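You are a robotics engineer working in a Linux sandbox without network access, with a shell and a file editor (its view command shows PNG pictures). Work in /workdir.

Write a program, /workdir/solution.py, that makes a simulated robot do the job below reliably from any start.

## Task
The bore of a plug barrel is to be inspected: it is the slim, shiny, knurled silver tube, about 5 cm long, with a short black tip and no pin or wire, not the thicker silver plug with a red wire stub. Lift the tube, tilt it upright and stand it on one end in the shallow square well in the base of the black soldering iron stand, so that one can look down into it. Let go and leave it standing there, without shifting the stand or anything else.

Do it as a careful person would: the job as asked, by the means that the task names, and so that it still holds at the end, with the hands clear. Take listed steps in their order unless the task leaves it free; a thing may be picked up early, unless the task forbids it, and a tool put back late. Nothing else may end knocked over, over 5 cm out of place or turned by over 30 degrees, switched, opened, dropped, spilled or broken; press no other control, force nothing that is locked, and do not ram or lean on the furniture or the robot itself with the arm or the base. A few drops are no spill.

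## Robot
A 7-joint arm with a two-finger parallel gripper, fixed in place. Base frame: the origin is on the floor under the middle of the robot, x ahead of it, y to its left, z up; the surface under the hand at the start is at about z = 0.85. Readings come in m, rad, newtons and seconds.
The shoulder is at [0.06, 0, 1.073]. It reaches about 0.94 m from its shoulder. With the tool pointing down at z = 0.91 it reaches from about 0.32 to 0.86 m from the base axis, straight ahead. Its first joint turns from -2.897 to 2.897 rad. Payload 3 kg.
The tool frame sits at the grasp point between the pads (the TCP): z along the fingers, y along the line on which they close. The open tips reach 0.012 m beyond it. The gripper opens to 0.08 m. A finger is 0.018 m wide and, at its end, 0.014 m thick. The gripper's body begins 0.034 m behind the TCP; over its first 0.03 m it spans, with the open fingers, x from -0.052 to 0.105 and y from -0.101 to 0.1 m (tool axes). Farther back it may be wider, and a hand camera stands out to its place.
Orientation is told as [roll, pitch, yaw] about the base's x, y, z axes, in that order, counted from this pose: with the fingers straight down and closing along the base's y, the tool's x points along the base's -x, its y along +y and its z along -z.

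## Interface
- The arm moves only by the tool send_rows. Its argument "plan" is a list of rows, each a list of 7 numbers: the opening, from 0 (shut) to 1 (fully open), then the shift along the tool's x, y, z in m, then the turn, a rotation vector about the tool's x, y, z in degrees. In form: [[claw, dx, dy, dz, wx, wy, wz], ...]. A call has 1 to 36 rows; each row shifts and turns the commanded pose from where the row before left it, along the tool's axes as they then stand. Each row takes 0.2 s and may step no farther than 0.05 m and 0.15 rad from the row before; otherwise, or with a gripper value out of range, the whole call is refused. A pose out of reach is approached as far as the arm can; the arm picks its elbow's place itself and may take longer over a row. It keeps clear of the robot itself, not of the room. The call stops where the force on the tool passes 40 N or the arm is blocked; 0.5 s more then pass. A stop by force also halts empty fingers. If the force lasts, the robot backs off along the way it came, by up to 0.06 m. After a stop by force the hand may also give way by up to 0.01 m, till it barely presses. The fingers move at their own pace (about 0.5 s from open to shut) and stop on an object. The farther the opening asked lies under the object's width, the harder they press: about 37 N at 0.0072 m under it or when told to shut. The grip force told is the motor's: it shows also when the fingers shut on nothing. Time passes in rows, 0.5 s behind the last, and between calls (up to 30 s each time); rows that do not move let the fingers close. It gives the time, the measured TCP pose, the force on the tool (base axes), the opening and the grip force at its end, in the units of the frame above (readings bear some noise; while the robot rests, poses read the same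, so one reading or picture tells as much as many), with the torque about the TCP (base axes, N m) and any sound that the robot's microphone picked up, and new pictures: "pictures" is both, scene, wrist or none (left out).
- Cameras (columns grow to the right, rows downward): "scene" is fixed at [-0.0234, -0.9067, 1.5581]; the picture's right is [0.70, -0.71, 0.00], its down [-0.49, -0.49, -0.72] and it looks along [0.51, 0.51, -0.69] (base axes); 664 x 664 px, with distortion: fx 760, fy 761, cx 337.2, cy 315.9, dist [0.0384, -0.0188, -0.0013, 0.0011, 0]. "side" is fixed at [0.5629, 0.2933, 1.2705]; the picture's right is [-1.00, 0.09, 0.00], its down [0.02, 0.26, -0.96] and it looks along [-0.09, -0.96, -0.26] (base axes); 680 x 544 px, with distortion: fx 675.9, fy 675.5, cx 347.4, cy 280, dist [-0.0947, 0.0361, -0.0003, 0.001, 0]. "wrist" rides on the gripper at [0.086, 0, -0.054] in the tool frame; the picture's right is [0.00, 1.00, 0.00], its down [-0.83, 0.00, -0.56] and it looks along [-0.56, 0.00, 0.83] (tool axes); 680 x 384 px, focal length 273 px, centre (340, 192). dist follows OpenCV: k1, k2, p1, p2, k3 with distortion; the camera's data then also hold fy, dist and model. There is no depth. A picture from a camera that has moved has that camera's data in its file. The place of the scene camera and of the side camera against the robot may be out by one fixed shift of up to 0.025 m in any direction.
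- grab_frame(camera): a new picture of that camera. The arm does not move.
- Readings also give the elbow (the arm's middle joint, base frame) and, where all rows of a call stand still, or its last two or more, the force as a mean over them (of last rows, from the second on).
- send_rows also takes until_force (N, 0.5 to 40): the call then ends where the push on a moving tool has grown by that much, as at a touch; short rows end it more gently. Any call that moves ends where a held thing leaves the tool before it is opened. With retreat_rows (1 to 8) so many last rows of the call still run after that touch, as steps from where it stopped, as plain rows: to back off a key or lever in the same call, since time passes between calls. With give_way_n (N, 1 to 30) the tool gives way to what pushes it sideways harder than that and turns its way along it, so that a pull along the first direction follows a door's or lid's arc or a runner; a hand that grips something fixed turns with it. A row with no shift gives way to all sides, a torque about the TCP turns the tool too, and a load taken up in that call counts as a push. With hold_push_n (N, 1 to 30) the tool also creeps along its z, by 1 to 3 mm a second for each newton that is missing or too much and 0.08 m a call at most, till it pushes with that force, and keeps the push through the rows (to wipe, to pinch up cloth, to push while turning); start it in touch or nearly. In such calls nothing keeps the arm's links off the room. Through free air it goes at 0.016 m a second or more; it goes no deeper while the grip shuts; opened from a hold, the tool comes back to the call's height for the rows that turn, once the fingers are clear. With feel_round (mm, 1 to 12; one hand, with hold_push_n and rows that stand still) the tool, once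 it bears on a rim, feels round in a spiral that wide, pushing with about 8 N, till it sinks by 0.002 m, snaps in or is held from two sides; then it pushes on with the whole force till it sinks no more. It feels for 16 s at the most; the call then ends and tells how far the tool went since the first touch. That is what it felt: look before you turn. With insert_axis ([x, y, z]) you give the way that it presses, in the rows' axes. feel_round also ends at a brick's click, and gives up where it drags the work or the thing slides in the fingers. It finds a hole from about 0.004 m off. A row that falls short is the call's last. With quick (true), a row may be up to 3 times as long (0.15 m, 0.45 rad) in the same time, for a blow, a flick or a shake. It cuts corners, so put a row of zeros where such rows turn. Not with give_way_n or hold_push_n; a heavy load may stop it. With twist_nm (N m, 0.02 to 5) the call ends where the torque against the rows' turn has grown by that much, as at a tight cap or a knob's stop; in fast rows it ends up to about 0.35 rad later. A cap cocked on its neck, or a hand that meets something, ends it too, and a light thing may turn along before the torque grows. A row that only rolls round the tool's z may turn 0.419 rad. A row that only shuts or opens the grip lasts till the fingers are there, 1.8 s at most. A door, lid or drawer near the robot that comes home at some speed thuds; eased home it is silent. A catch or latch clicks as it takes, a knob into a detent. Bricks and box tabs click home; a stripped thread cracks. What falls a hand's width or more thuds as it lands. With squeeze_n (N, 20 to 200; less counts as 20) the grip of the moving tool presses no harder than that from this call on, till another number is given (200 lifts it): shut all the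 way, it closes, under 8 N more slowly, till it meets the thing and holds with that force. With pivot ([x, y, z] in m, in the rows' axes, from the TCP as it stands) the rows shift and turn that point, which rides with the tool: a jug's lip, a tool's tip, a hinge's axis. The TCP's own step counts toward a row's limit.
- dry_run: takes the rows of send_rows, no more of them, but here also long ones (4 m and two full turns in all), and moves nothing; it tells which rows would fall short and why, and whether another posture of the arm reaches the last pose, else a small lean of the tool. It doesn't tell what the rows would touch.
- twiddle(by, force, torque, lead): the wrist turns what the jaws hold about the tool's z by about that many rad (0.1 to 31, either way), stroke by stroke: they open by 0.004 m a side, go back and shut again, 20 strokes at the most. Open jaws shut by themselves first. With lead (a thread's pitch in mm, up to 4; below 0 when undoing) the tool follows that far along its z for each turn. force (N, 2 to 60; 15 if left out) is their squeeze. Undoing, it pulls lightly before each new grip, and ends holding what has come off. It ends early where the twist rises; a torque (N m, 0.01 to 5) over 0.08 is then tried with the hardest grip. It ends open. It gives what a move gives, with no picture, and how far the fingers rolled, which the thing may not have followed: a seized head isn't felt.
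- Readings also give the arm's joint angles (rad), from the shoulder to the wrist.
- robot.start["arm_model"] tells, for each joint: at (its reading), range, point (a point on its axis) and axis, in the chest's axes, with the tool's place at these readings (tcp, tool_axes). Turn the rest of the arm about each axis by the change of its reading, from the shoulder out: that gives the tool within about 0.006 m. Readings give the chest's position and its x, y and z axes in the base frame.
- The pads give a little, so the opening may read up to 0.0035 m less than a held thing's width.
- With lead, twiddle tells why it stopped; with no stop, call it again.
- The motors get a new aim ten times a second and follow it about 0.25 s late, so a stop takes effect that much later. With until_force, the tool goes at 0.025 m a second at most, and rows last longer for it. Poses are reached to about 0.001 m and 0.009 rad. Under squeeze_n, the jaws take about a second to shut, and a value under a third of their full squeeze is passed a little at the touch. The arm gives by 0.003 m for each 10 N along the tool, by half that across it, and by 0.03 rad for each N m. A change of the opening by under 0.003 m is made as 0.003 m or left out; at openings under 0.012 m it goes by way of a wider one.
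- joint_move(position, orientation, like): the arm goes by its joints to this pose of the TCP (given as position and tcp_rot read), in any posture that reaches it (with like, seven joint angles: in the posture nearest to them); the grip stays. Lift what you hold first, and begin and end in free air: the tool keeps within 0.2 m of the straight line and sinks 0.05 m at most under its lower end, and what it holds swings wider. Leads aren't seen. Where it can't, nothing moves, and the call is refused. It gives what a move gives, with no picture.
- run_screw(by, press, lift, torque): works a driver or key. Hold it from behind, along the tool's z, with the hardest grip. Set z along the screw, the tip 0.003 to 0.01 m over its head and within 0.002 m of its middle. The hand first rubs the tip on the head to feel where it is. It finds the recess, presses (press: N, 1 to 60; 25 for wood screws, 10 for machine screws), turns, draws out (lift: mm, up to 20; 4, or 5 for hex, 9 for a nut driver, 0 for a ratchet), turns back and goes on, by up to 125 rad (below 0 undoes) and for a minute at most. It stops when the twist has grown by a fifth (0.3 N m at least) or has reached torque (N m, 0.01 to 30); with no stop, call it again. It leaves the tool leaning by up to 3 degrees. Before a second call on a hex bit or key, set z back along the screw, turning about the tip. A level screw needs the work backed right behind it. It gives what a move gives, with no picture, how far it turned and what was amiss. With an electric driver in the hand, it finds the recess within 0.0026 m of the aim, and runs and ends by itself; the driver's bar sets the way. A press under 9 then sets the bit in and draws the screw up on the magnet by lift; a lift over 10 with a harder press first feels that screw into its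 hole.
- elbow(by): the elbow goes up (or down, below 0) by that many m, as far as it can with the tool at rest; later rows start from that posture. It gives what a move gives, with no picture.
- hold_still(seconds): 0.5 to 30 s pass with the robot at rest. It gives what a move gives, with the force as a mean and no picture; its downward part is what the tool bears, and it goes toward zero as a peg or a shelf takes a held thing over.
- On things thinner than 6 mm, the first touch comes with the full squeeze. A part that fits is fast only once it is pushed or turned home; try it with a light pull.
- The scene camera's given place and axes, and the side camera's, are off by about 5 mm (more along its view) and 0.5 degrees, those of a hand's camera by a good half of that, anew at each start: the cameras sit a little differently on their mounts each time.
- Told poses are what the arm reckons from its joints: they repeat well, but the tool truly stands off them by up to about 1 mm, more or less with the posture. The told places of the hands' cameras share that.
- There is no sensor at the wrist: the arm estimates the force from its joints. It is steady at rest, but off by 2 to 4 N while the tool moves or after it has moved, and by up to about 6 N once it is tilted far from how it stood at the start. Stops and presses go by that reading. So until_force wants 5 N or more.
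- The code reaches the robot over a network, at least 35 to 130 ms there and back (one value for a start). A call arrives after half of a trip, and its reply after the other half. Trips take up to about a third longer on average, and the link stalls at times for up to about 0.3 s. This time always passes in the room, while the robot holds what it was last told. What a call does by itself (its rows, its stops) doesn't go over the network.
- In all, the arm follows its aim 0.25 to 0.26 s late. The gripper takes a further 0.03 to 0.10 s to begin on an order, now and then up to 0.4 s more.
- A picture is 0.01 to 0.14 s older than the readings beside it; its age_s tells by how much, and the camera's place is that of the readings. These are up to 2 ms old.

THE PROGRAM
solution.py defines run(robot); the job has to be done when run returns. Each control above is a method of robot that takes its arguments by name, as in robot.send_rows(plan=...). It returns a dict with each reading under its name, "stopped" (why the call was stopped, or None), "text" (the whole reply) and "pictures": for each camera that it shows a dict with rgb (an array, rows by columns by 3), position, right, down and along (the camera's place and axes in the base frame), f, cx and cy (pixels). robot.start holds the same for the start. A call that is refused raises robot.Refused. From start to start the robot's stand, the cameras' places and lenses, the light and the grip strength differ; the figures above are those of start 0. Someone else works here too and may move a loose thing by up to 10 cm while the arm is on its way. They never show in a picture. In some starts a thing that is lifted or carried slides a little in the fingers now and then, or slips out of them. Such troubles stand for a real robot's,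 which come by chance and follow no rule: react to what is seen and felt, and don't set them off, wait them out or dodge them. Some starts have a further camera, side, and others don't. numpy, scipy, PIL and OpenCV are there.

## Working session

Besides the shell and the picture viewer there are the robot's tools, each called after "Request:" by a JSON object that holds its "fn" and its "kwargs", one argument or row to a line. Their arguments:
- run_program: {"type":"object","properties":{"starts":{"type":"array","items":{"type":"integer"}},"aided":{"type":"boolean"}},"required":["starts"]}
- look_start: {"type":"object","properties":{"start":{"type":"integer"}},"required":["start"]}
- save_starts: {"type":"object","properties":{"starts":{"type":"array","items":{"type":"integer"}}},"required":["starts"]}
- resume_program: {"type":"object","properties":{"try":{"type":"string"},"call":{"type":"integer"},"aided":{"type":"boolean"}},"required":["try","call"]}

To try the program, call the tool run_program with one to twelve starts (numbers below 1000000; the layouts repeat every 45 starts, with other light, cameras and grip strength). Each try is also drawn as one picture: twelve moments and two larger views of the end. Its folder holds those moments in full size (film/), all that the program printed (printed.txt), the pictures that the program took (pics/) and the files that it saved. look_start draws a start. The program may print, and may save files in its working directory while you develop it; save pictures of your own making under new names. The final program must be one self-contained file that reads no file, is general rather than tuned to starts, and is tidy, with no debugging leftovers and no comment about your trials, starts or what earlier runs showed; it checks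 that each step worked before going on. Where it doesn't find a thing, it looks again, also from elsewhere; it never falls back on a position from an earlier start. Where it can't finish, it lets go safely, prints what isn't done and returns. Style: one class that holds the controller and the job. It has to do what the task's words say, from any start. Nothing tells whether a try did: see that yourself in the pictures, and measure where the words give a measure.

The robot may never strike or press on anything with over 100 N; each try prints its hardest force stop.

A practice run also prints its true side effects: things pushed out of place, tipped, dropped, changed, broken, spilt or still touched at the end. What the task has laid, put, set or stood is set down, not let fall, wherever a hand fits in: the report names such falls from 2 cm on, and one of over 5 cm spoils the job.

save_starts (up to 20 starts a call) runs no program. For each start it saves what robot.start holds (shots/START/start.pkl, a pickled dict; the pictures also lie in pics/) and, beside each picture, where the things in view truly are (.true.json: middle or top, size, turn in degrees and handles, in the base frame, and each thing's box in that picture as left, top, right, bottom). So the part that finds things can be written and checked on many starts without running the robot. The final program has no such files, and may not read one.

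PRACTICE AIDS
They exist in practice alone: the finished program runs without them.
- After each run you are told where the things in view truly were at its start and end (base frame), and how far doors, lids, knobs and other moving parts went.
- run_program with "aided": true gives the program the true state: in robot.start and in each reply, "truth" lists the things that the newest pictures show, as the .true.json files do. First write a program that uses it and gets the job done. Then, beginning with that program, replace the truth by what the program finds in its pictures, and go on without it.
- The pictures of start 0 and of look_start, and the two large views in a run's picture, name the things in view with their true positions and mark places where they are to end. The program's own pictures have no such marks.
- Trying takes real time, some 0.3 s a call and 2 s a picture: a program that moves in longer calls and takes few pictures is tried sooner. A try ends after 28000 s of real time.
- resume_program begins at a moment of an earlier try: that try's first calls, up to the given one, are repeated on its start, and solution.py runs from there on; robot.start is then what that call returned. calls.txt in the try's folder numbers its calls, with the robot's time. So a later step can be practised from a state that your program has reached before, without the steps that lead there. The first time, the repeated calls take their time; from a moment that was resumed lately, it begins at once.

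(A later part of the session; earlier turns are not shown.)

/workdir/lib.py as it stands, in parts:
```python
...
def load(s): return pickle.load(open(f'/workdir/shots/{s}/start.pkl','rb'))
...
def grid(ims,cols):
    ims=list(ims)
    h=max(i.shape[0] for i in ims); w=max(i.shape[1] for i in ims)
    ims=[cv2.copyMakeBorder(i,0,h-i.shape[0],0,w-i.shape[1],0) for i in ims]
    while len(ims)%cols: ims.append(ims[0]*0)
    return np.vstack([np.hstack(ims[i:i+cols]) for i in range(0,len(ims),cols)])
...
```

Request:
{"fn": "run_program", "kwargs": {
  "starts": [13,14,15,16,17,18,19,20,21,22,42,50],
  "aided": true
}}

```text
start 13: the program ran to its end; ended at 30 s after 25 calls; force stops 0; side effects: none; picture: runs/009_start13/film.png
truly, at the start (base frame, m): knurled plug barrel middle [0.715, -0.452, 0.857], turned 86.0 degrees; iron stand sponge well top [0.419, -0.667, 0.861], turned 167.0 degrees; small jack plug middle [0.442, -0.419, 0.855], turned -142.0 degrees; mini usb plug middle [0.489, -0.366, 0.854], turned -61.0 degrees; new brass piezo disc middle [0.159, -0.555, 0.85], turned -135.0 degrees; clear plastic tub middle [0.49, -0.531, 0.879], turned -135.0 degrees; soldering iron cord middle [0.38, -0.609, 0.856]; taped red lead middle [0.49, -0.53, 0.862], turned -135.0 degrees; usb plug middle [0.53, -0.289, 0.854], turned 7.0 degrees; recorder power key middle [0.571, -0.407, 0.879], slid to -0.0 (shut 0.0, open 0.001); recorder gain minus key middle [0.575, -0.422, 0.879], slid to -0.0 (shut 0.0, open 0.001); recorder file key middle [0.583, -0.404, 0.879], slid to -0.0 (shut 0.0, open 0.001); recorder gain plus key middle [0.586, -0.42, 0.879], slid to -0.0 (shut 0.0, open 0.001); recorder record key middle [0.582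, -0.443, 0.879], slid to -0.0 (shut 0.0, open 0.001); thick black insulation offcut middle [0.54, -0.491, 0.852], turned -135.0 degrees; rubber band seam middle [0.552, -0.465, 0.851], turned -109.0 degrees
truly, at the end (base frame, m): knurled plug barrel middle [0.715, -0.452, 0.857], turned 86.0 degrees; iron stand sponge well top [0.419, -0.667, 0.861], turned 167.0 degrees; usb plug middle [0.53, -0.289, 0.854], turned 7.0 degrees; mini usb plug middle [0.489, -0.366, 0.854], turned -61.0 degrees; small jack plug middle [0.442, -0.419, 0.855], turned -142.0 degrees; small clear bag middle [0.566, -0.349, 0.85], its own corners [[0.576, -0.293, 0.85], [0.51, -0.362, 0.85], [0.555, -0.405, 0.85], [0.621, -0.335, 0.85]], 100% lying open; usb lead middle [0.604, -0.307, 0.853]; recorder power key middle [0.571, -0.407, 0.879], slid to -0.0 (shut 0.0, open 0.001); recorder file key middle [0.583, -0.404, 0.879], slid to -0.0 (shut 0.0, open 0.001); usb lead end middle [0.571, -0.408, 0.854]; pliers arm middle [0.647, -0.24, 0.854], turned to -0.0 degrees (shut 0.0, open 30.0); recorder gain minus key middle [0.575, -0.422, 0.879], slid to -0.0 (shut 0.0, open 0.001); recorder mark key middle [0.595, -0.401, 0.879], slid to -0.0 (shut 0.0, open 0.001); pocket audio recorder middle [0.59, -0.406, 0.866], turned 13.0 degrees; recorder gain plus key middle [0.586, -0.42, 0.879], slid to -0.0 (shut 0.0, open 0.001); recorder erase key middle [0.606, -0.399, 0.88], slid to -0.0 (shut 0.0, open 0.001)
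truly, parts that move: recorder power key slides from 0 (shut) to 1 (open) mm: -0 at the start, -0 to -0 on the way, -0 at the end; recorder gain minus key slides from 0 (shut) to 1 (open) mm: -0 at the start, -0 to -0 on the way, -0 at the end; recorder file key slides from 0 (shut) to 1 (open) mm: -0 at the start, -0 to -0 on the way, -0 at the end; recorder gain plus key slides from 0 (shut) to 1 (open) mm: -0 at the start, -0 to -0 on the way, -0 at the end; recorder record key slides from 0 (shut) to 1 (open) mm: -0 at the start, -0 to -0 on the way, -0 at the end; pliers arm turns from 0 (shut) to 30 (open) degrees: -0 at the start, -0 to -0 on the way, -0 at the end; wire stripper lever turns from 0 (shut) to 11 (open) degrees: -0 at the start, -0 to -0 on the way, -0 at the end; sprung tester contact slides from 0 (shut) to 3 (open) mm: -0 at the start, -0 to -0 on the way, -0 at the end
MOVED survey ferrite ring [ 1.023 -0.192  1.06 ] [1.043, -0.176, 1.06]
LOST

start 14: the program ran to its end; ended at 33 s after 25 calls; force stops 0; side effects: none; picture: runs/009_start14/film.png
truly, at the start (base frame, m): knurled plug barrel middle [0.679, -0.487, 0.857], turned 86.0 degrees; iron stand sponge well top [0.384, -0.703, 0.861], turned 167.0 degrees; usb plug middle [0.495, -0.324, 0.854], turned 7.0 degrees; pliers arm middle [0.612, -0.275, 0.854], turned to -0.0 degrees (shut 0.0, open 30.0); mini usb plug middle [0.454, -0.401, 0.854], turned -61.0 degrees; usb lead middle [0.569, -0.342, 0.853]
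truly, at the end (base frame, m): knurled plug barrel middle [0.679, -0.487, 0.857], turned 86.0 degrees; iron stand sponge well top [0.384, -0.703, 0.861], turned 167.0 degrees; small jack plug middle [0.406, -0.454, 0.855], turned -142.0 degrees; mini usb plug middle [0.454, -0.401, 0.854], turned -61.0 degrees; usb plug middle [0.495, -0.324, 0.854], turned 7.0 degrees; small clear bag middle [0.531, -0.384, 0.85], its own corners [[0.541, -0.328, 0.85], [0.475, -0.398, 0.85], [0.52, -0.44, 0.85], [0.586, -0.371, 0.85]], 100% lying open; clear plastic tub middle [0.454, -0.567, 0.879], turned -135.0 degrees; recorder power key middle [0.536, -0.442, 0.879], slid to -0.0 (shut 0.0, open 0.001); taped red lead middle [0.454, -0.566, 0.862], turned -135.0 degrees; usb lead end middle [0.536, -0.443, 0.854]; recorder gain minus key middle [0.54, -0.458, 0.879], slid to -0.0 (shut 0.0, open 0.001); recorder file key middle [0.548, -0.439, 0.879], slid to -0.0 (shut 0.0, open 0.001); thick black insulation offcut middle [0.505, -0.526, 0.852], turned -135.0 degrees; recorder gain plus key middle [0.551, -0.455, 0.879], slid to -0.0 (shut 0.0, open 0.001); pocket audio recorder middle [0.555, -0.441, 0.866], turned 13.0 degrees; recorder mark key middle [0.559, -0.437, 0.879], slid to -0.0 (shut 0.0, open 0.001)
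truly, parts that move: pliers arm turns from 0 (shut) to 30 (open) degrees: -0 at the start, -0 to -0 on the way, -0 at the end; recorder erase key slides from 0 (shut) to 1 (open) mm: -0 at the start, -0 to -0 on the way, -0 at the end; recorder mark key slides from 0 (shut) to 1 (open) mm: -0 at the start, -0 to -0 on the way, -0 at the end; recorder file key slides from 0 (shut) to 1 (open) mm: -0 at the start, -0 to -0 on the way, -0 at the end; recorder power key slides from 0 (shut) to 1 (open) mm: -0 at the start, -0 to -0 on the way, -0 at the end; recorder gain plus key slides from 0 (shut) to 1 (open) mm: -0 at the start, -0 to -0 on the way, -0 at the end; recorder gain minus key slides from 0 (shut) to 1 (open) mm: -0 at the start, -0 to -0 on the way, -0 at the end; recorder play key slides from 0 (shut) to 1 (open) mm: -0 at the start, -0 to -0 on the way, -0 at the end
MOVED shut microphone capsule [ 0.635 -0.497  0.863] [0.637, -0.491, 0.863]
LOST

start 15: the program ran to its end; ended at 30 s after 25 calls; force stops 0; side effects: none; picture: runs/009_start15/film.png
truly, at the start (base frame, m): knurled plug barrel middle [0.644, -0.522, 0.857], turned 86.0 degrees; iron stand sponge well top [0.348, -0.738, 0.861], turned 167.0 degrees; new brass piezo disc middle [0.088, -0.626, 0.85], turned -135.0 degrees; small jack plug middle [0.371, -0.489, 0.855], turned -142.0 degrees; mini usb plug middle [0.419, -0.437, 0.854], turned -61.0 degrees; usb plug middle [0.459, -0.36, 0.854], turned 7.0 degrees
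truly, at the end (base frame, m): knurled plug barrel middle [0.644, -0.522, 0.857], turned 86.0 degrees; iron stand sponge well top [0.348, -0.738, 0.861], turned 167.0 degrees; small jack plug middle [0.371, -0.489, 0.855], turned -142.0 degrees; mini usb plug middle [0.419, -0.437, 0.854], turned -61.0 degrees; usb plug middle [0.459, -0.36, 0.854], turned 7.0 degrees; small clear bag middle [0.495, -0.419, 0.85], its own corners [[0.506, -0.363, 0.85], [0.44, -0.433, 0.85], [0.485, -0.476, 0.85], [0.551, -0.406, 0.85]], 100% lying open; recorder power key middle [0.501, -0.477, 0.879], slid to -0.0 (shut 0.0, open 0.001); usb lead end middle [0.5, -0.478, 0.854]; recorder gain minus key middle [0.505, -0.493, 0.879], slid to -0.0 (shut 0.0, open 0.001); recorder file key middle [0.512, -0.475, 0.879], slid to -0.0 (shut 0.0, open 0.001); clear plastic tub middle [0.419, -0.602, 0.879], turned -135.0 degrees; recorder gain plus key middle [0.515, -0.49, 0.879], slid to -0.0 (shut 0.0, open 0.001); taped red lead middle [0.419, -0.601, 0.862], turned -135.0 degrees; recorder mark key middle [0.524, -0.472, 0.879], slid to -0.0 (shut 0.0, open 0.001); pocket audio recorder middle [0.519, -0.476, 0.866], turned 13.0 degrees; thick black insulation offcut middle [0.469, -0.562, 0.852], turned -135.0 degrees
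truly, parts that move: recorder erase key slides from 0 (shut) to 1 (open) mm: -0 at the start, -0 to -0 on the way, -0 at the end; recorder mark key slides from 0 (shut) to 1 (open) mm: -0 at the start, -0 to -0 on the way, -0 at the end; recorder file key slides from 0 (shut) to 1 (open) mm: -0 at the start, -0 to -0 on the way, -0 at the end; recorder power key slides from 0 (shut) to 1 (open) mm: -0 at the start, -0 to -0 on the way, -0 at the end; recorder gain plus key slides from 0 (shut) to 1 (open) mm: -0 at the start, -0 to -0 on the way, -0 at the end; recorder gain minus key slides from 0 (shut) to 1 (open) mm: -0 at the start, -0 to -0 on the way, -0 at the end; recorder play key slides from 0 (shut) to 1 (open) mm: -0 at the start, -0 to -0 on the way, -0 at the end; recorder stop key slides from 0 (shut) to 1 (open) mm: -0 at the start, -0 to -0 on the way, -0 at the end
MOVED shut microphone capsule [ 0.6   -0.532  0.863] [0.602, -0.528, 0.863]
LOST

start 16: the program ran to its end; ended at 28 s after 25 calls; force stops 0; side effects: none; picture: runs/009_start16/film.png
truly, at the start (base frame, m): knurled plug barrel middle [0.715, -0.452, 0.857], turned 86.0 degrees; iron stand sponge well top [0.419, -0.667, 0.861], turned 167.0 degrees; usb plug middle [0.53, -0.289, 0.854], turned 7.0 degrees; pliers arm middle [0.647, -0.24, 0.854], turned to -0.0 degrees (shut 0.0, open 30.0); mini usb plug middle [0.489, -0.366, 0.854], turned -61.0 degrees; usb lead middle [0.604, -0.306, 0.853]; small clear bag middle [0.566, -0.349, 0.85], its own corners [[0.577, -0.292, 0.85], [0.51, -0.362, 0.85], [0.555, -0.405, 0.85], [0.621, -0.335, 0.85]], 100% lying open; long-nose pliers middle [0.676, -0.245, 0.854], turned -135.0 degrees; soldering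 iron middle [0.668, -0.266, 0.871], turned 92.0 degrees; small jack plug middle [0.442, -0.419, 0.855], turned -141.0 degrees; recorder gain minus key middle [0.576, -0.422, 0.879], slid to -0.0 (shut 0.0, open 0.001); ferrite bead middle [0.643, -0.357, 0.858], turned -94.0 degrees; pocket audio recorder middle [0.59, -0.405, 0.866], turned 13.0 degrees; recorder gain plus key middle [0.586, -0.42, 0.879], slid to -0.0 (shut 0.0, open 0.001); usb lead end middle [0.571, -0.407, 0.854]; bare jack plug middle [0.626, -0.378, 0.855], turned -90.0 degrees
truly, at the end (base frame, m): knurled plug barrel middle [0.715, -0.452, 0.857], turned 86.0 degrees; iron stand sponge well top [0.419, -0.667, 0.861], turned 167.0 degrees; usb plug middle [0.53, -0.289, 0.854], turned 7.0 degrees; mini usb plug middle [0.489, -0.366, 0.854], turned -61.0 degrees; small jack plug middle [0.442, -0.419, 0.855], turned -141.0 degrees; small clear bag middle [0.566, -0.349, 0.85], its own corners [[0.577, -0.292, 0.85], [0.51, -0.362, 0.85], [0.555, -0.405, 0.85], [0.621, -0.335, 0.85]], 100% lying open; usb lead middle [0.604, -0.306, 0.853]; usb lead end middle [0.571, -0.407, 0.854]; pliers arm middle [0.647, -0.24, 0.854], turned to -0.0 degrees (shut 0.0, open 30.0); recorder gain minus key middle [0.576, -0.422, 0.879], slid to -0.0 (shut 0.0, open 0.001); pocket audio recorder middle [0.59, -0.405, 0.866], turned 13.0 degrees; recorder gain plus key middle [0.586, -0.42, 0.879], slid to -0.0 (shut 0.0, open 0.001); long-nose pliers middle [0.676, -0.245, 0.854], turned -135.0 degrees; recorder record key middle [0.582, -0.443, 0.879], slid to -0.0 (shut 0.0, open 0.001); ferrite bead middle [0.643, -0.357, 0.858], turned -94.0 degrees; soldering iron middle [0.668, -0.266, 0.871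], turned 92.0 degrees
truly, parts that move: pliers arm turns from 0 (shut) to 30 (open) degrees: -0 at the start, -0 to -0 on the way, -0 at the end; recorder gain minus key slides from 0 (shut) to 1 (open) mm: -0 at the start, -0 to -0 on the way, -0 at the end; recorder gain plus key slides from 0 (shut) to 1 (open) mm: -0 at the start, -0 to -0 on the way, -0 at the end; sprung tester contact slides from 0 (shut) to 3 (open) mm: -0 at the start, -0 to -0 on the way, -0 at the end; recorder play key slides from 0 (shut) to 1 (open) mm: -0 at the start, -0 to -0 on the way, -0 at the end; recorder stop key slides from 0 (shut) to 1 (open) mm: -0 at the start, -0 to -0 on the way, -0 at the end; recorder record key slides from 0 (shut) to 1 (open) mm: -0 at the start, -0 to -0 on the way, -0 at the end; recorder erase key slides from 0 (shut) to 1 (open) mm: -0 at the start, -0 to -0 on the way, -0 at the end
MOVED survey ferrite ring [ 1.023 -0.191  1.06 ] [1.043, -0.176, 1.06]
LOST

start 17: the program ran to its end; ended at 29 s after 25 calls; force stops 0; side effects: none; picture: runs/009_start17/film.png
truly, at the start (base frame, m): knurled plug barrel middle [0.679, -0.487, 0.857], turned 86.0 degrees; iron stand sponge well top [0.384, -0.703, 0.861], turned 167.0 degrees; usb plug middle [0.495, -0.324, 0.854], turned 7.0 degrees; mini usb plug middle [0.454, -0.401, 0.854], turned -61.0 degrees; usb lead middle [0.569, -0.342, 0.853]; small clear bag middle [0.531, -0.384, 0.85], its own corners [[0.541, -0.328, 0.85], [0.475, -0.398, 0.85], [0.52, -0.44, 0.85], [0.586, -0.371, 0.85]], 100% lying open; small jack plug middle [0.406, -0.454, 0.855], turned -142.0 degrees; pliers arm middle [0.612, -0.275, 0.854], turned to -0.0 degrees (shut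 0.0, open 30.0); recorder gain minus key middle [0.54, -0.458, 0.879], slid to -0.0 (shut 0.0, open 0.001); long-nose pliers middle [0.64, -0.281, 0.854], turned -135.0 degrees; soldering iron middle [0.633, -0.301, 0.871], turned 92.0 degrees; pocket audio recorder middle [0.555, -0.441, 0.866], turned 13.0 degrees; usb lead end middle [0.536, -0.443, 0.854]; recorder record key middle [0.547, -0.479, 0.879], slid to -0.0 (shut 0.0, open 0.001); ferrite bead middle [0.608, -0.393, 0.858], turned -94.0 degrees; recorder stop key middle [0.562, -0.475, 0.879], slid to -0.0 (shut 0.0, open 0.001)
truly, at the end (base frame, m): knurled plug barrel middle [0.679, -0.487, 0.857], turned 86.0 degrees; iron stand sponge well top [0.384, -0.703, 0.861], turned 167.0 degrees; small jack plug middle [0.406, -0.454, 0.855], turned -142.0 degrees; mini usb plug middle [0.454, -0.401, 0.854], turned -61.0 degrees; usb plug middle [0.495, -0.324, 0.854], turned 7.0 degrees; small clear bag middle [0.531, -0.384, 0.85], its own corners [[0.541, -0.328, 0.85], [0.475, -0.398, 0.85], [0.52, -0.44, 0.85], [0.586, -0.371, 0.85]], 100% lying open; clear plastic tub middle [0.454, -0.567, 0.879], turned -135.0 degrees; taped red lead middle [0.454, -0.566, 0.862], turned -135.0 degrees; recorder gain minus key middle [0.54, -0.458, 0.879], slid to -0.0 (shut 0.0, open 0.001); usb lead end middle [0.536, -0.443, 0.854]; pocket audio recorder middle [0.555, -0.441, 0.866], turned 13.0 degrees; recorder record key middle [0.547, -0.479, 0.879], slid to -0.0 (shut 0.0, open 0.001); soldering iron cord middle [0.345, -0.645, 0.856]; recorder stop key middle [0.562, -0.475, 0.879], slid to -0.0 (shut 0.0, open 0.001); usb lead middle [0.569, -0.342, 0.853]; black phono plug middle [0.563, -0.498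, 0.856], turned -3.0 degrees
truly, parts that move: pliers arm turns from 0 (shut) to 30 (open) degrees: -0 at the start, -0 to -0 on the way, -0 at the end; recorder gain minus key slides from 0 (shut) to 1 (open) mm: -0 at the start, -0 to -0 on the way, -0 at the end; recorder record key slides from 0 (shut) to 1 (open) mm: -0 at the start, -0 to -0 on the way, -0 at the end; recorder stop key slides from 0 (shut) to 1 (open) mm: -0 at the start, -0 to -0 on the way, -0 at the end; sprung tester contact slides from 0 (shut) to 3 (open) mm: -0 at the start, -0 to -0 on the way, -0 at the end; recorder play key slides from 0 (shut) to 1 (open) mm: -0 at the start, -0 to -0 on the way, -0 at the end; wire stripper lever turns from 0 (shut) to 11 (open) degrees: -0 at the start, -0 to -0 on the way, -0 at the end; recorder erase key slides from 0 (shut) to 1 (open) mm: -0 at the start, -0 to -0 on the way, -0 at the end
MOVED survey ferrite ring [ 0.988 -0.227  1.06 ] [1.008, -0.212, 1.06]
MOVED survey ferrite ring [ 1.008 -0.212  1.06 ] [1.029, -0.192, 1.06]
MOVED shut microphone capsule [ 0.635 -0.497  0.863] [0.638, -0.491, 0.863]
LOST

start 18: the program ran to its end; ended at 32 s after 25 calls; force stops 0; side effects: none; picture: runs/009_start18/film.png
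truly, at the start (base frame, m): knurled plug barrel middle [0.644, -0.522, 0.857], turned 86.0 degrees; iron stand sponge well top [0.349, -0.738, 0.861], turned 167.0 degrees; usb plug middle [0.459, -0.359, 0.854], turned 7.0 degrees; pliers arm middle [0.577, -0.31, 0.854], turned to -0.0 degrees (shut 0.0, open 30.0)
truly, at the end (base frame, m): knurled plug barrel middle [0.644, -0.522, 0.857], turned 86.0 degrees; iron stand sponge well top [0.349, -0.738, 0.861], turned 167.0 degrees; small jack plug middle [0.371, -0.489, 0.855], turned -141.0 degrees; mini usb plug middle [0.419, -0.437, 0.854], turned -61.0 degrees; usb plug middle [0.459, -0.359, 0.854], turned 7.0 degrees; small clear bag middle [0.495, -0.419, 0.85], its own corners [[0.506, -0.363, 0.85], [0.44, -0.433, 0.85], [0.485, -0.475, 0.85], [0.551, -0.406, 0.85]], 100% lying open; usb lead end middle [0.5, -0.478, 0.854]; recorder gain minus key middle [0.505, -0.493, 0.879], slid to -0.0 (shut 0.0, open 0.001); clear plastic tub middle [0.419, -0.602, 0.879], turned -135.0 degrees; taped red lead middle [0.419, -0.601, 0.862], turned -135.0 degrees; pocket audio recorder middle [0.519, -0.476, 0.866], turned 13.0 degrees; recorder record key middle [0.512, -0.514, 0.879], slid to -0.0 (shut 0.0, open 0.001); usb lead middle [0.533, -0.377, 0.853]; recorder stop key middle [0.527, -0.51, 0.879], slid to -0.0 (shut 0.0, open 0.001); recorder play key middle [0.542, -0.507, 0.88], slid to -0.0 (shut 0.0, open 0.001); rubber band middle [0.521, -0.532, 0.851]
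truly, parts that move: pliers arm turns from 0 (shut) to 30 (open) degrees: -0 at the start, -0 to -0 on the way, -0 at the end; sprung tester contact slides from 0 (shut) to 3 (open) mm: -0 at the start, -0 to -0 on the way, -0 at the end; recorder play key slides from 0 (shut) to 1 (open) mm: -0 at the start, -0 to -0 on the way, -0 at the end; recorder gain minus key slides from 0 (shut) to 1 (open) mm: -0 at the start, -0 to -0 on the way, -0 at the end; recorder stop key slides from 0 (shut) to 1 (open) mm: -0 at the start, -0 to -0 on the way, -0 at the end; recorder record key slides from 0 (shut) to 1 (open) mm: -0 at the start, -0 to -0 on the way, -0 at the end; recorder erase key slides from 0 (shut) to 1 (open) mm: -0 at the start, -0 to -0 on the way, -0 at the end; recorder mark key slides from 0 (shut) to 1 (open) mm: -0 at the start, -0 to -0 on the way, -0 at the end
MOVED survey ferrite ring [ 0.953 -0.262  1.06 ] [0.972, -0.247, 1.06]
MOVED survey ferrite ring [ 0.972 -0.247  1.06 ] [0.994, -0.227, 1.06]
MOVED shut microphone capsule [ 0.6   -0.532  0.863] [0.603, -0.526, 0.863]
LOST

start 19: the program ran to its end; ended at 29 s after 25 calls; force stops 0; side effects: none; picture: runs/009_start19/film.png
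truly, at the start (base frame, m): knurled plug barrel middle [0.715, -0.452, 0.857], turned 86.0 degrees; iron stand sponge well top [0.419, -0.667, 0.861], turned 167.0 degrees; usb plug middle [0.53, -0.289, 0.854], turned 7.0 degrees; pliers arm middle [0.647, -0.24, 0.854], turned to -0.0 degrees (shut 0.0, open 30.0); usb lead middle [0.604, -0.307, 0.853]
truly, at the end (base frame, m): knurled plug barrel middle [0.715, -0.452, 0.857], turned 86.0 degrees; iron stand sponge well top [0.419, -0.667, 0.861], turned 167.0 degrees; usb plug middle [0.53, -0.289, 0.854], turned 7.0 degrees; mini usb plug middle [0.489, -0.366, 0.854], turned -61.0 degrees; small jack plug middle [0.442, -0.419, 0.855], turned -142.0 degrees; small clear bag middle [0.566, -0.349, 0.85], its own corners [[0.576, -0.293, 0.85], [0.51, -0.362, 0.85], [0.555, -0.405, 0.85], [0.621, -0.335, 0.85]], 100% lying open; usb lead middle [0.604, -0.307, 0.853]; usb lead end middle [0.571, -0.408, 0.854]; pliers arm middle [0.647, -0.24, 0.854], turned to -0.0 degrees (shut 0.0, open 30.0); recorder gain minus key middle [0.575, -0.422, 0.879], slid to -0.0 (shut 0.0, open 0.001); pocket audio recorder middle [0.59, -0.406, 0.866], turned 13.0 degrees; recorder gain plus key middle [0.586, -0.42, 0.879], slid to -0.0 (shut 0.0, open 0.001); long-nose pliers middle [0.676, -0.245, 0.854], turned -135.0 degrees; recorder record key middle [0.582, -0.443, 0.879], slid to -0.0 (shut 0.0, open 0.001); bare jack plug middle [0.626, -0.378, 0.855], turned -90.0 degrees; ferrite bead middle [0.643, -0.357, 0.858], turned -94.0 degrees
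truly, parts that move: pliers arm turns from 0 (shut) to 30 (open) degrees: -0 at the start, -0 to -0 on the way, -0 at the end; sprung tester contact slides from 0 (shut) to 3 (open) mm: -0 at the start, -0 to -0 on the way, -0 at the end; recorder gain plus key slides from 0 (shut) to 1 (open) mm: -0 at the start, -0 to -0 on the way, -0 at the end; recorder gain minus key slides from 0 (shut) to 1 (open) mm: -0 at the start, -0 to -0 on the way, -0 at the end; recorder play key slides from 0 (shut) to 1 (open) mm: -0 at the start, -0 to -0 on the way, -0 at the end; recorder stop key slides from 0 (shut) to 1 (open) mm: -0 at the start, -0 to -0 on the way, -0 at the end; recorder record key slides from 0 (shut) to 1 (open) mm: -0 at the start, -0 to -0 on the way, -0 at the end; recorder erase key slides from 0 (shut) to 1 (open) mm: -0 at the start, -0 to -0 on the way, -0 at the end
MOVED survey ferrite ring [ 1.023 -0.192  1.06 ] [1.043, -0.176, 1.06]
LOST

start 20: the program ran to its end; ended at 34 s after 25 calls; force stops 0; side effects: none; picture: runs/009_start20/film.png
truly, at the start (base frame, m): knurled plug barrel middle [0.679, -0.487, 0.857], turned 86.0 degrees; iron stand sponge well top [0.384, -0.703, 0.861], turned 167.0 degrees; small jack plug middle [0.406, -0.454, 0.855], turned -141.0 degrees; mini usb plug middle [0.454, -0.401, 0.854], turned -61.0 degrees; usb plug middle [0.495, -0.324, 0.854], turned 7.0 degrees; recorder power key middle [0.536, -0.442, 0.879], slid to -0.0 (shut 0.0, open 0.001)
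truly, at the end (base frame, m): knurled plug barrel middle [0.679, -0.487, 0.857], turned 86.0 degrees; iron stand sponge well top [0.384, -0.703, 0.861], turned 167.0 degrees; small jack plug middle [0.406, -0.454, 0.855], turned -141.0 degrees; mini usb plug middle [0.454, -0.401, 0.854], turned -61.0 degrees; usb plug middle [0.495, -0.324, 0.854], turned 7.0 degrees; small clear bag middle [0.531, -0.384, 0.85], its own corners [[0.541, -0.328, 0.85], [0.475, -0.397, 0.85], [0.52, -0.44, 0.85], [0.586, -0.37, 0.85]], 100% lying open; clear plastic tub middle [0.454, -0.567, 0.879], turned -135.0 degrees; recorder power key middle [0.536, -0.442, 0.879], slid to -0.0 (shut 0.0, open 0.001); taped red lead middle [0.455, -0.565, 0.862], turned -135.0 degrees; usb lead end middle [0.536, -0.443, 0.854]; recorder gain minus key middle [0.54, -0.457, 0.879], slid to -0.0 (shut 0.0, open 0.001); recorder file key middle [0.548, -0.439, 0.879], slid to -0.0 (shut 0.0, open 0.001); thick black insulation offcut middle [0.505, -0.526, 0.852], turned -135.0 degrees; recorder gain plus key middle [0.551, -0.455, 0.879], slid to -0.0 (shut 0.0, open 0.001); pocket audio recorder middle [0.555, -0.441, 0.866], turned 13.0 degrees; recorder record key middle [0.547, -0.478, 0.879], slid to -0.0 (shut 0.0, open 0.001)
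truly, parts that move: recorder power key slides from 0 (shut) to 1 (open) mm: -0 at the start, -0 to -0 on the way, -0 at the end; sprung tester contact slides from 0 (shut) to 3 (open) mm: -0 at the start, -0 to -0 on the way, -0 at the end; pliers arm turns from 0 (shut) to 30 (open) degrees: -0 at the start, -0 to -0 on the way, -0 at the end; wire stripper lever turns from 0 (shut) to 11 (open) degrees: -0 at the start, -0 to -0 on the way, -0 at the end; recorder erase key slides from 0 (shut) to 1 (open) mm: -0 at the start, -0 to -0 on the way, -0 at the end; recorder mark key slides from 0 (shut) to 1 (open) mm: -0 at the start, -0 to -0 on the way, -0 at the end; recorder file key slides from 0 (shut) to 1 (open) mm: -0 at the start, -0 to -0 on the way, -0 at the end; recorder gain plus key slides from 0 (shut) to 1 (open) mm: -0 at the start, -0 to -0 on the way, -0 at the end
MOVED shut microphone capsule [ 0.635 -0.497  0.863] [0.638, -0.491, 0.863]
LOST

start 21: the program ran to its end; ended at 34 s after 25 calls; force stops 0; side effects: none; picture: runs/009_start21/film.png
truly, at the start (base frame, m): knurled plug barrel middle [0.644, -0.522, 0.857], turned 86.0 degrees; iron stand sponge well top [0.348, -0.738, 0.861], turned 167.0 degrees; new brass piezo disc middle [0.088, -0.626, 0.85], turned -135.0 degrees; small jack plug middle [0.371, -0.489, 0.855], turned -142.0 degrees; mini usb plug middle [0.419, -0.437, 0.854], turned -61.0 degrees; usb plug middle [0.459, -0.36, 0.854], turned 7.0 degrees
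truly, at the end (base frame, m): knurled plug barrel middle [0.644, -0.522, 0.857], turned 86.0 degrees; iron stand sponge well top [0.348, -0.738, 0.861], turned 167.0 degrees; small jack plug middle [0.371, -0.489, 0.855], turned -142.0 degrees; mini usb plug middle [0.419, -0.437, 0.854], turned -61.0 degrees; usb plug middle [0.459, -0.36, 0.854], turned 7.0 degrees; small clear bag middle [0.495, -0.419, 0.85], its own corners [[0.506, -0.363, 0.85], [0.44, -0.433, 0.85], [0.485, -0.476, 0.85], [0.551, -0.406, 0.85]], 100% lying open; usb lead end middle [0.5, -0.478, 0.854]; recorder gain minus key middle [0.505, -0.493, 0.879], slid to -0.0 (shut 0.0, open 0.001); recorder file key middle [0.512, -0.475, 0.879], slid to -0.0 (shut 0.0, open 0.001); clear plastic tub middle [0.419, -0.602, 0.879], turned -135.0 degrees; recorder gain plus key middle [0.515, -0.49, 0.879], slid to -0.0 (shut 0.0, open 0.001); taped red lead middle [0.419, -0.601, 0.862], turned -135.0 degrees; recorder mark key middle [0.524, -0.472, 0.879], slid to -0.0 (shut 0.0, open 0.001); pocket audio recorder middle [0.519, -0.476, 0.866], turned 13.0 degrees; thick black insulation offcut middle [0.469, -0.562, 0.852], turned -135.0 degrees; recorder record key middle [0.512, -0.514, 0.879], slid to -0.0 (shut 0.0, open 0.001)
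truly, parts that move: recorder erase key slides from 0 (shut) to 1 (open) mm: -0 at the start, -0 to -0 on the way, -0 at the end; recorder mark key slides from 0 (shut) to 1 (open) mm: -0 at the start, -0 to -0 on the way, -0 at the end; recorder file key slides from 0 (shut) to 1 (open) mm: -0 at the start, -0 to -0 on the way, -0 at the end; recorder gain plus key slides from 0 (shut) to 1 (open) mm: -0 at the start, -0 to -0 on the way, -0 at the end; recorder gain minus key slides from 0 (shut) to 1 (open) mm: -0 at the start, -0 to -0 on the way, -0 at the end; recorder play key slides from 0 (shut) to 1 (open) mm: -0 at the start, -0 to -0 on the way, -0 at the end; recorder stop key slides from 0 (shut) to 1 (open) mm: -0 at the start, -0 to -0 on the way, -0 at the end; recorder record key slides from 0 (shut) to 1 (open) mm: -0 at the start, -0 to -0 on the way, -0 at the end
MOVED shut microphone capsule [ 0.6   -0.532  0.863] [0.602, -0.528, 0.863]
LOST

start 22: the program ran to its end; ended at 32 s after 25 calls; force stops 0; side effects: none; picture: runs/009_start22/film.png
truly, at the start (base frame, m): knurled plug barrel middle [0.715, -0.452, 0.857], turned 86.0 degrees; iron stand sponge well top [0.419, -0.667, 0.861], turned 167.0 degrees; new brass piezo disc middle [0.159, -0.555, 0.85], turned -135.0 degrees; brass tip cleaner middle [0.081, -0.661, 0.859], turned -135.0 degrees; tip cleaner tray middle [0.081, -0.661, 0.854], turned -135.0 degrees; spool of solder middle [0.049, -0.771, 0.864], turned -135.0 degrees
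truly, at the end (base frame, m): knurled plug barrel middle [0.715, -0.452, 0.857], turned 86.0 degrees; iron stand sponge well top [0.419, -0.667, 0.861], turned 167.0 degrees; usb plug middle [0.53, -0.289, 0.854], turned 7.0 degrees; mini usb plug middle [0.489, -0.366, 0.854], turned -61.0 degrees; small jack plug middle [0.442, -0.419, 0.855], turned -142.0 degrees; small clear bag middle [0.566, -0.349, 0.85], its own corners [[0.576, -0.293, 0.85], [0.51, -0.362, 0.85], [0.555, -0.405, 0.85], [0.621, -0.335, 0.85]], 100% lying open; usb lead middle [0.604, -0.307, 0.853]; recorder power key middle [0.571, -0.407, 0.879], slid to -0.0 (shut 0.0, open 0.001); usb lead end middle [0.571, -0.408, 0.854]; recorder gain minus key middle [0.575, -0.422, 0.879], slid to -0.0 (shut 0.0, open 0.001); pocket audio recorder middle [0.59, -0.406, 0.866], turned 13.0 degrees; pliers arm middle [0.647, -0.24, 0.854], turned to -0.0 degrees (shut 0.0, open 30.0); recorder gain plus key middle [0.586, -0.42, 0.879], slid to -0.0 (shut 0.0, open 0.001); recorder erase key middle [0.606, -0.399, 0.88], slid to -0.0 (shut 0.0, open 0.001); recorder record key middle [0.582, -0.443, 0.879], slid to -0.0 (shut 0.0, open 0.001); long-nose pliers middle [0.676, -0.245, 0.854], turned -135.0 degrees
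truly, parts that move: recorder erase key slides from 0 (shut) to 1 (open) mm: -0 at the start, -0 to -0 on the way, -0 at the end; recorder power key slides from 0 (shut) to 1 (open) mm: -0 at the start, -0 to -0 on the way, -0 at the end; recorder gain plus key slides from 0 (shut) to 1 (open) mm: -0 at the start, -0 to -0 on the way, -0 at the end; recorder gain minus key slides from 0 (shut) to 1 (open) mm: -0 at the start, -0 to -0 on the way, -0 at the end; recorder stop key slides from 0 (shut) to 1 (open) mm: -0 at the start, -0 to -0 on the way, -0 at the end; recorder play key slides from 0 (shut) to 1 (open) mm: -0 at the start, -0 to -0 on the way, -0 at the end; recorder record key slides from 0 (shut) to 1 (open) mm: -0 at the start, -0 to -0 on the way, -0 at the end; recorder mark key slides from 0 (shut) to 1 (open) mm: -0 at the start, -0 to -0 on the way, -0 at the end
LOST

start 42: the program ran to its end; ended at 31 s after 25 calls; force stops 0; side effects: none; picture: runs/009_start42/film.png
truly, at the start (base frame, m): knurled plug barrel middle [0.825, 0.136, 0.857], turned 131.0 degrees; iron stand sponge well top [0.768, -0.226, 0.861], turned -148.0 degrees; small jack plug middle [0.608, -0.034, 0.855], turned -97.0 degrees; mini usb plug middle [0.605, 0.037, 0.854], turned -16.0 degrees; clear plastic tub middle [0.722, -0.08, 0.879], turned -90.0 degrees; recorder power key middle [0.692, 0.066, 0.879], slid to -0.0 (shut 0.0, open 0.001); recorder gain minus key middle [0.706, 0.058, 0.879], slid to -0.0 (shut 0.0, open 0.001); recorder file key middle [0.698, 0.076, 0.879], slid to -0.0 (shut 0.0, open 0.001); recorder gain plus key middle [0.711, 0.068, 0.879], slid to -0.0 (shut 0.0, open 0.001); recorder record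 key middle [0.725, 0.048, 0.879], slid to -0.0 (shut 0.0, open 0.001); recorder mark key middle [0.704, 0.087, 0.879], slid to -0.0 (shut 0.0, open 0.001); taped red lead middle [0.721, -0.079, 0.862], turned -90.0 degrees; recorder stop key middle [0.733, 0.061, 0.879], slid to -0.0 (shut 0.0, open 0.001); recorder erase key middle [0.711, 0.097, 0.88], slid to -0.0 (shut 0.0, open 0.001); usb plug middle [0.579, 0.121, 0.854], turned 52.0 degrees; pocket audio recorder middle [0.704, 0.08, 0.866], turned 58.0 degrees
truly, at the end (base frame, m): knurled plug barrel middle [0.825, 0.136, 0.857], turned 131.0 degrees; iron stand sponge well top [0.768, -0.226, 0.861], turned -148.0 degrees; small jack plug middle [0.608, -0.034, 0.855], turned -97.0 degrees; mini usb plug middle [0.605, 0.037, 0.854], turned -16.0 degrees; clear plastic tub middle [0.722, -0.08, 0.879], turned -90.0 degrees; taped red lead middle [0.721, -0.079, 0.862], turned -90.0 degrees; usb plug middle [0.579, 0.121, 0.854], turned 52.0 degrees; recorder power key middle [0.692, 0.066, 0.879], slid to -0.0 (shut 0.0, open 0.001); thick black insulation offcut middle [0.729, -0.015, 0.852], turned -90.0 degrees; small clear bag middle [0.647, 0.103, 0.85], its own corners [[0.615, 0.151, 0.85], [0.617, 0.055, 0.85], [0.679, 0.056, 0.85], [0.676, 0.152, 0.85]], 100% lying open; recorder gain minus key middle [0.706, 0.058, 0.879], slid to -0.0 (shut 0.0, open 0.001); soldering iron cord middle [0.7, -0.212, 0.856]; usb lead end middle [0.692, 0.065, 0.854]; recorder file key middle [0.698, 0.076, 0.879], slid to -0.0 (shut 0.0, open 0.001); recorder gain plus key middle [0.711, 0.068, 0.879], slid to -0.0 (shut 0.0, open 0.001); recorder record key middle [0.725, 0.048, 0.879], slid to -0.0 (shut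 0.0, open 0.001)
truly, parts that move: recorder power key slides from 0 (shut) to 1 (open) mm: -0 at the start, -0 to -0 on the way, -0 at the end; recorder gain minus key slides from 0 (shut) to 1 (open) mm: -0 at the start, -0 to -0 on the way, -0 at the end; recorder file key slides from 0 (shut) to 1 (open) mm: -0 at the start, -0 to -0 on the way, -0 at the end; recorder gain plus key slides from 0 (shut) to 1 (open) mm: -0 at the start, -0 to -0 on the way, -0 at the end; recorder record key slides from 0 (shut) to 1 (open) mm: -0 at the start, -0 to -0 on the way, -0 at the end; recorder mark key slides from 0 (shut) to 1 (open) mm: -0 at the start, -0 to -0 on the way, -0 at the end; recorder stop key slides from 0 (shut) to 1 (open) mm: -0 at the start, -0 to -0 on the way, -0 at the end; recorder erase key slides from 0 (shut) to 1 (open) mm: -0 at the start, -0 to -0 on the way, -0 at the end
MOVED shut microphone capsule [0.8   0.098 0.863] [0.795, 0.105, 0.863]
LOST

start 50: the program ran to its end; ended at 34 s after 25 calls; force stops 0; side effects: none; picture: runs/009_start50/film.png
truly, at the start (base frame, m): knurled plug barrel middle [0.825, 0.136, 0.857], turned 131.0 degrees; iron stand sponge well top [0.768, -0.226, 0.861], turned -148.0 degrees; new brass piezo disc middle [0.505, -0.33, 0.85], turned -90.0 degrees; small jack plug middle [0.608, -0.034, 0.855], turned -97.0 degrees; mini usb plug middle [0.605, 0.037, 0.854], turned -16.0 degrees
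truly, at the end (base frame, m): knurled plug barrel middle [0.825, 0.136, 0.857], turned 131.0 degrees; iron stand sponge well top [0.768, -0.226, 0.861], turned -148.0 degrees; small jack plug middle [0.608, -0.034, 0.855], turned -97.0 degrees; mini usb plug middle [0.605, 0.037, 0.854], turned -16.0 degrees; clear plastic tub middle [0.722, -0.08, 0.879], turned -90.0 degrees; taped red lead middle [0.721, -0.079, 0.862], turned -90.0 degrees; usb plug middle [0.579, 0.121, 0.854], turned 52.0 degrees; thick black insulation offcut middle [0.729, -0.015, 0.852], turned -90.0 degrees; small clear bag middle [0.647, 0.104, 0.85], its own corners [[0.614, 0.151, 0.85], [0.617, 0.055, 0.85], [0.679, 0.056, 0.85], [0.676, 0.152, 0.85]], 100% lying open; recorder gain minus key middle [0.705, 0.058, 0.879], slid to -0.0 (shut 0.0, open 0.001); soldering iron cord middle [0.7, -0.212, 0.856]; usb lead end middle [0.692, 0.066, 0.854]; recorder gain plus key middle [0.711, 0.068, 0.879], slid to -0.0 (shut 0.0, open 0.001); recorder record key middle [0.725, 0.048, 0.879], slid to -0.0 (shut 0.0, open 0.001); pocket audio recorder middle [0.704, 0.08, 0.866], turned 58.0 degrees; recorder stop key middle [0.733, 0.062, 0.879], slid to -0.0 (shut 0.0, open 0.001)
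truly, parts that move: recorder gain plus key slides from 0 (shut) to 1 (open) mm: -0 at the start, -0 to -0 on the way, -0 at the end; recorder gain minus key slides from 0 (shut) to 1 (open) mm: -0 at the start, -0 to -0 on the way, -0 at the end; recorder stop key slides from 0 (shut) to 1 (open) mm: -0 at the start, -0 to -0 on the way, -0 at the end; recorder record key slides from 0 (shut) to 1 (open) mm: -0 at the start, -0 to -0 on the way, -0 at the end; recorder play key slides from 0 (shut) to 1 (open) mm: -0 at the start, -0 to -0 on the way, -0 at the end; recorder file key slides from 0 (shut) to 1 (open) mm: -0 at the start, -0 to -0 on the way, -0 at the end; recorder mark key slides from 0 (shut) to 1 (open) mm: -0 at the start, -0 to -0 on the way, -0 at the end; recorder power key slides from 0 (shut) to 1 (open) mm: -0 at the start, -0 to -0 on the way, -0 at the end
MOVED shut microphone capsule [0.8   0.098 0.863] [0.796, 0.106, 0.863]
LOST
```

```bash
cd /workdir; for s in 13 14 22; do tail -n 6 runs/009_start$s/log.txt; done; cat > t.py <<'E'
import pickle,numpy as np,cv2
from lib import *
ims=[]
for s,n in ((13,7),(13,8),(14,7),(14,8)):
    d=pickle.load(open(f'runs/009_start{s}/snap{n:02d}.pkl','rb')); ims.append(d['pic']['rgb'][:,:,::-1]); print(d['last']['text'][:200], d['last']['tcp_rot'])
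cv2.imwrite('v/b.png',grid(ims,2))
E
python t.py; cat runs/009_start13/calls.txt | tail -12
```

```text
5 close [0.715, -0.452, 0.857] t90 [  0.2  -0.6 102.8] 0.08 [0.7159, -0.4517, 0.9598] None
6 nadir [0.715, -0.452, 0.857] t90 [ 6.4 -2.7 98.8] 0.0179 [0.7218, -0.4528, 0.9558] None
7 hover [0.715, -0.452, 0.857] t90 [-52.3  -3.5  64.4] 0.0179 [0.6712, -0.4226, 0.9211] None
8 shut [0.715, -0.452, 0.857] t90 [-52.7  -3.2  29.6] 0.0 [0.6709, -0.4228, 0.8864] None
9 lifted [0.715, -0.452, 0.857] t90 [-52.7  -3.  108.6] 0.0 [0.6707, -0.4227, 0.9654] None
10 carried [0.715, -0.452, 0.857] t90 [192.5 378.5 109. ] 0.0 [0.3628, -0.2144, 0.9652] None
5 close [0.679, -0.487, 0.857] t90 [ 1.000e-01 -4.000e-01  1.034e+02] 0.08 [0.6793, -0.4865, 0.9604] None
6 nadir [0.679, -0.487, 0.857] t90 [17.7 -5.1 90. ] 0.0174 [0.6968, -0.4888, 0.9471] None
7 hover [0.679, -0.487, 0.857] t90 [-41.1  -5.6  55.4] 0.0174 [0.6433, -0.4656, 0.9123] None
8 shut [0.679, -0.487, 0.857] t90 [-41.1  -5.9  29.5] 0.0 [0.6435, -0.4654, 0.8865] None
9 lifted [0.679, -0.487, 0.857] t90 [-19.3  -0.2  87.9] 0.0 [0.6596, -0.4844, 0.9448] None
10 carried [0.679, -0.487, 0.857] t90 [174.7 342.6  89.2] 0.0 [0.3074, -0.3855, 0.9433] None
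5 close [0.715, -0.452, 0.857] t90 [ -1.1  -0.5 101.3] 0.0801 [0.715, -0.451, 0.9583] None
6 nadir [0.715, -0.452, 0.857] t90 [ 7.7 -5.3 95.4] 0.0175 [0.7238, -0.4509, 0.9524] None
7 hover [0.715, -0.452, 0.857] t90 [-51.1  -6.   60.9] 0.0175 [0.6723, -0.4229, 0.9177] None
8 shut [0.715, -0.452, 0.857] t90 [-51.3  -5.   25.8] 0.0 [0.6719, -0.4237, 0.8827] None
9 lifted [0.715, -0.452, 0.857] t90 [-51.5  -5.1 105.6] 0.0 [0.6715, -0.4236, 0.9625] None
10 carried [0.715, -0.452, 0.857] t90 [190.5 378.5 108. ] 0.0 [0.3553, -0.2262, 0.9612] None
time_s: 20.4
position: [0.6712, -0.4226, 0.9211]
tcp_rot: [-0.002, -0.005, -0.523]
contact_force: [1.7, -2.3, 0.1]
moment: [0.32, 0.14, 0.29]
gripper_width: 0.0179
grasp_force: 0.1
joint angles: [-0.8 [-0.002, -0.005, -0.523]
time_s: 23.7
position: [0.6709, -0.4228, 0.8864]
tcp_rot: [-0.002, -0.003, -0.523]
contact_force: [0.9, -1.1, 0.4]
mean force: [0.87, -1.1, 0.35]
moment: [0.21, 0.16, -0.03]
gripper_width: 0.0
grasp_f [-0.002, -0.003, -0.523]
time_s: 23.4
position: [0.6433, -0.4656, 0.9123]
tcp_rot: [-0.002, -0.003, -0.402]
contact_force: [-1.3, -0.2, -0.6]
moment: [0.03, -0.11, 0.02]
gripper_width: 0.0174
grasp_force: 0.0
joint angles: [- [-0.002, -0.003, -0.402]
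time_s: 26.9
position: [0.6435, -0.4654, 0.8865]
tcp_rot: [-0.003, 0.0, -0.401]
contact_force: [-0.4, -0.5, -0.9]
mean force: [-1.29, -1.72, -0.15]
moment: [0.0, -0.2, 0.08]
gripper_width: 0.0
grasp_f [-0.003, 0.0, -0.401]
14 18.9 s send_rows
15 19.0 s grab_frame
16 20.4 s send_rows
17 20.5 s grab_frame
18 22.7 s send_rows
19 23.7 s send_rows
20 23.8 s grab_frame
21 25.7 s send_rows
22 25.8 s grab_frame
23 30.0 s send_rows
24 30.1 s grab_frame
25 30.2 s grab_frame
```

View /workdir/v/b.png

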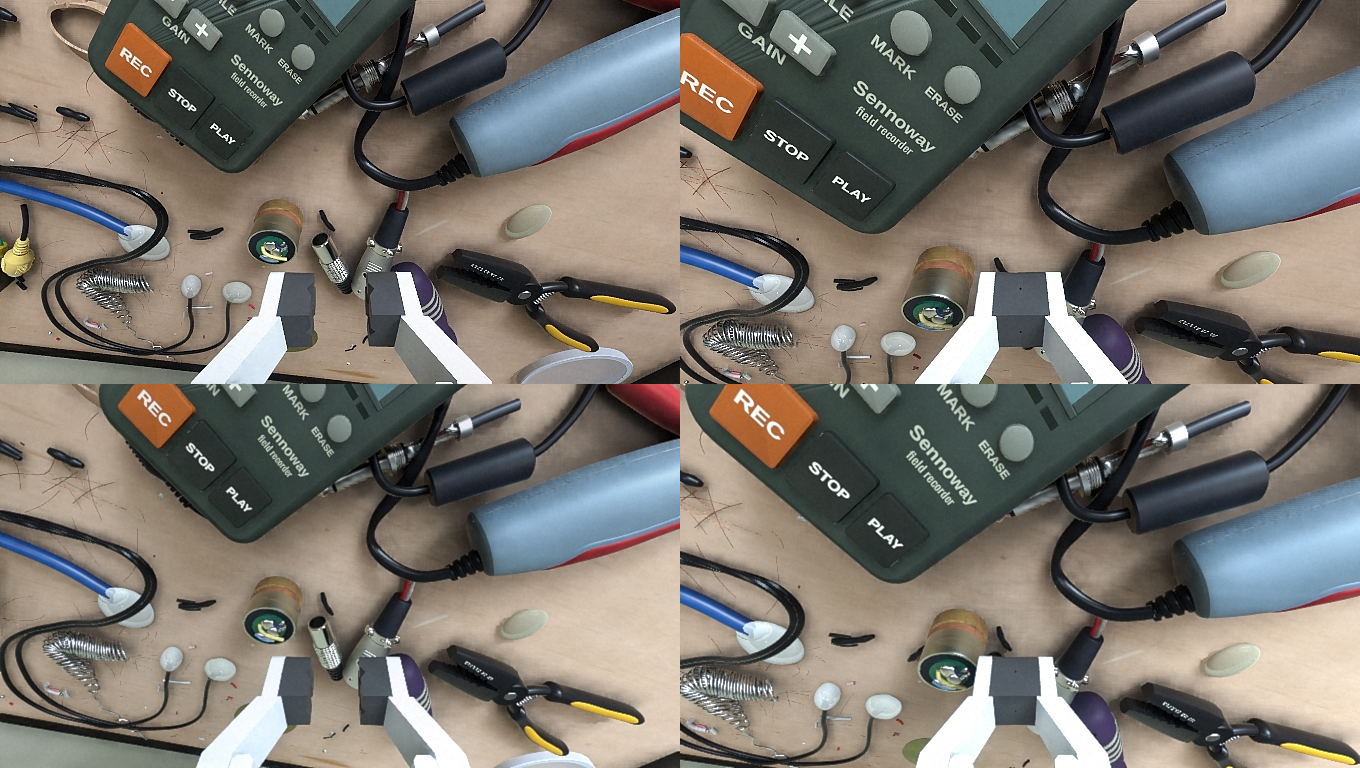

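```bash
cd /workdir; python -c "
import pickle
for s in (13,14):
  for n in (5,6):
    d=pickle.load(open(f'runs/009_start{s}/snap{n:02d}.pkl','rb')); print(d['last']['text']); print(d['last'].keys()); print()
"
```

```text
time_s: 16.7
position: [0.7159, -0.4517, 0.9598]
tcp_rot: [-0.002, 0.004, -0.604]
contact_force: [0.8, -0.6, 0.7]
moment: [0.04, 0.13, 0.12]
gripper_width: 0.08
grasp_force: 0.1
joint angles: [-0.719, 1.08, 0.295, 0.681, -0.264, 1.407, 0.073]
elbow: [0.3141, -0.1899, 1.1519]
joints allow a turn about the tool's z of: [2.094, -3.84]
chest position: [0.0001, -0.0, 1.0731]
chest axes: [[1.0, 0.0001, 0.0], [-0.0001, 1.0, 0.0], [0.0, 0.0, 1.0]]
dict_keys(['stopped', 'text', 'time_s', 'position', 'tcp_rot', 'contact_force', 'moment', 'gripper_width', 'grasp_force', 'joint angles', 'elbow', "joints allow a turn about the tool's z of", 'chest position', 'chest axes', 'truth'])

time_s: 18.9
position: [0.7218, -0.4528, 0.9558]
tcp_rot: [0.0, -0.001, -0.524]
contact_force: [0.8, -1.3, 0.5]
moment: [0.1, 0.1, 0.03]
gripper_width: 0.0179
grasp_force: 0.0
joint angles: [-0.686, 1.178, 0.29, 0.51, -0.269, 1.471, -0.021]
elbow: [0.3239, -0.1859, 1.1209]
out of reach, approached as far as the arm can: row 1 (row 1: the arm is stretched; short by 0.004 m and 0.035 rad)
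joints allow a turn about the tool's z of: [2.094, -3.665]
chest position: [-0.0, -0.0, 1.0731]
chest axes: [[1.0, 0.0, 0.0], [0.0, 1.0, 0.0], [0.0, 0.0, 1.0]]
dict_keys(['stopped', 'text', 'time_s', 'position', 'tcp_rot', 'contact_force', 'moment', 'gripper_width', 'grasp_force', 'joint angles', 'elbow', 'out of reach, approached as far as the arm can', "joints allow a turn about the tool's z of", 'chest position', 'chest axes', 'truth'])

time_s: 18.8
position: [0.6793, -0.4865, 0.9604]
tcp_rot: [-0.002, -0.002, -0.667]
contact_force: [-0.6, -1.2, 0.2]
moment: [0.17, -0.09, 0.01]
gripper_width: 0.08
grasp_force: 0.0
joint angles: [-0.585, 0.97, -0.164, 0.86, 0.138, 1.316, -0.045]
elbow: [0.3081, -0.181, 1.1841]
joints allow a turn about the tool's z of: [2.269, -3.84]
chest position: [0.0002, 0.0, 1.0729]
chest axes: [[1.0, 0.0, 0.0], [0.0, 1.0, 0.0], [0.0, 0.0, 1.0]]
dict_keys(['stopped', 'text', 'time_s', 'position', 'tcp_rot', 'contact_force', 'moment', 'gripper_width', 'grasp_force', 'joint angles', 'elbow', "joints allow a turn about the tool's z of", 'chest position', 'chest axes', 'truth'])

time_s: 21.9
position: [0.6968, -0.4888, 0.9471]
tcp_rot: [-0.003, -0.007, -0.408]
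contact_force: [-2.4, 0.4, -0.9]
moment: [-0.12, -0.34, 0.17]
gripper_width: 0.0174
grasp_force: 0.0
joint angles: [-0.632, 1.278, -0.11, 0.333, 0.103, 1.525, -0.26]
elbow: [0.3181, -0.1999, 1.0859]
out of reach, approached as far as the arm can: row 3 (row 3: the arm is stretched; short by 0.007 m and 0.052 rad)
joints allow a turn about the tool's z of: [2.269, -3.316]
chest position: [0.0002, 0.0, 1.0729]
chest axes: [[1.0, 0.0, 0.0], [0.0, 1.0, 0.0], [0.0, 0.0, 1.0]]
dict_keys(['stopped', 'text', 'time_s', 'position', 'tcp_rot', 'contact_force', 'moment', 'gripper_width', 'grasp_force', 'joint angles', 'elbow', 'out of reach, approached as far as the arm can', "joints allow a turn about the tool's z of", 'chest position', 'chest axes', 'truth'])
```

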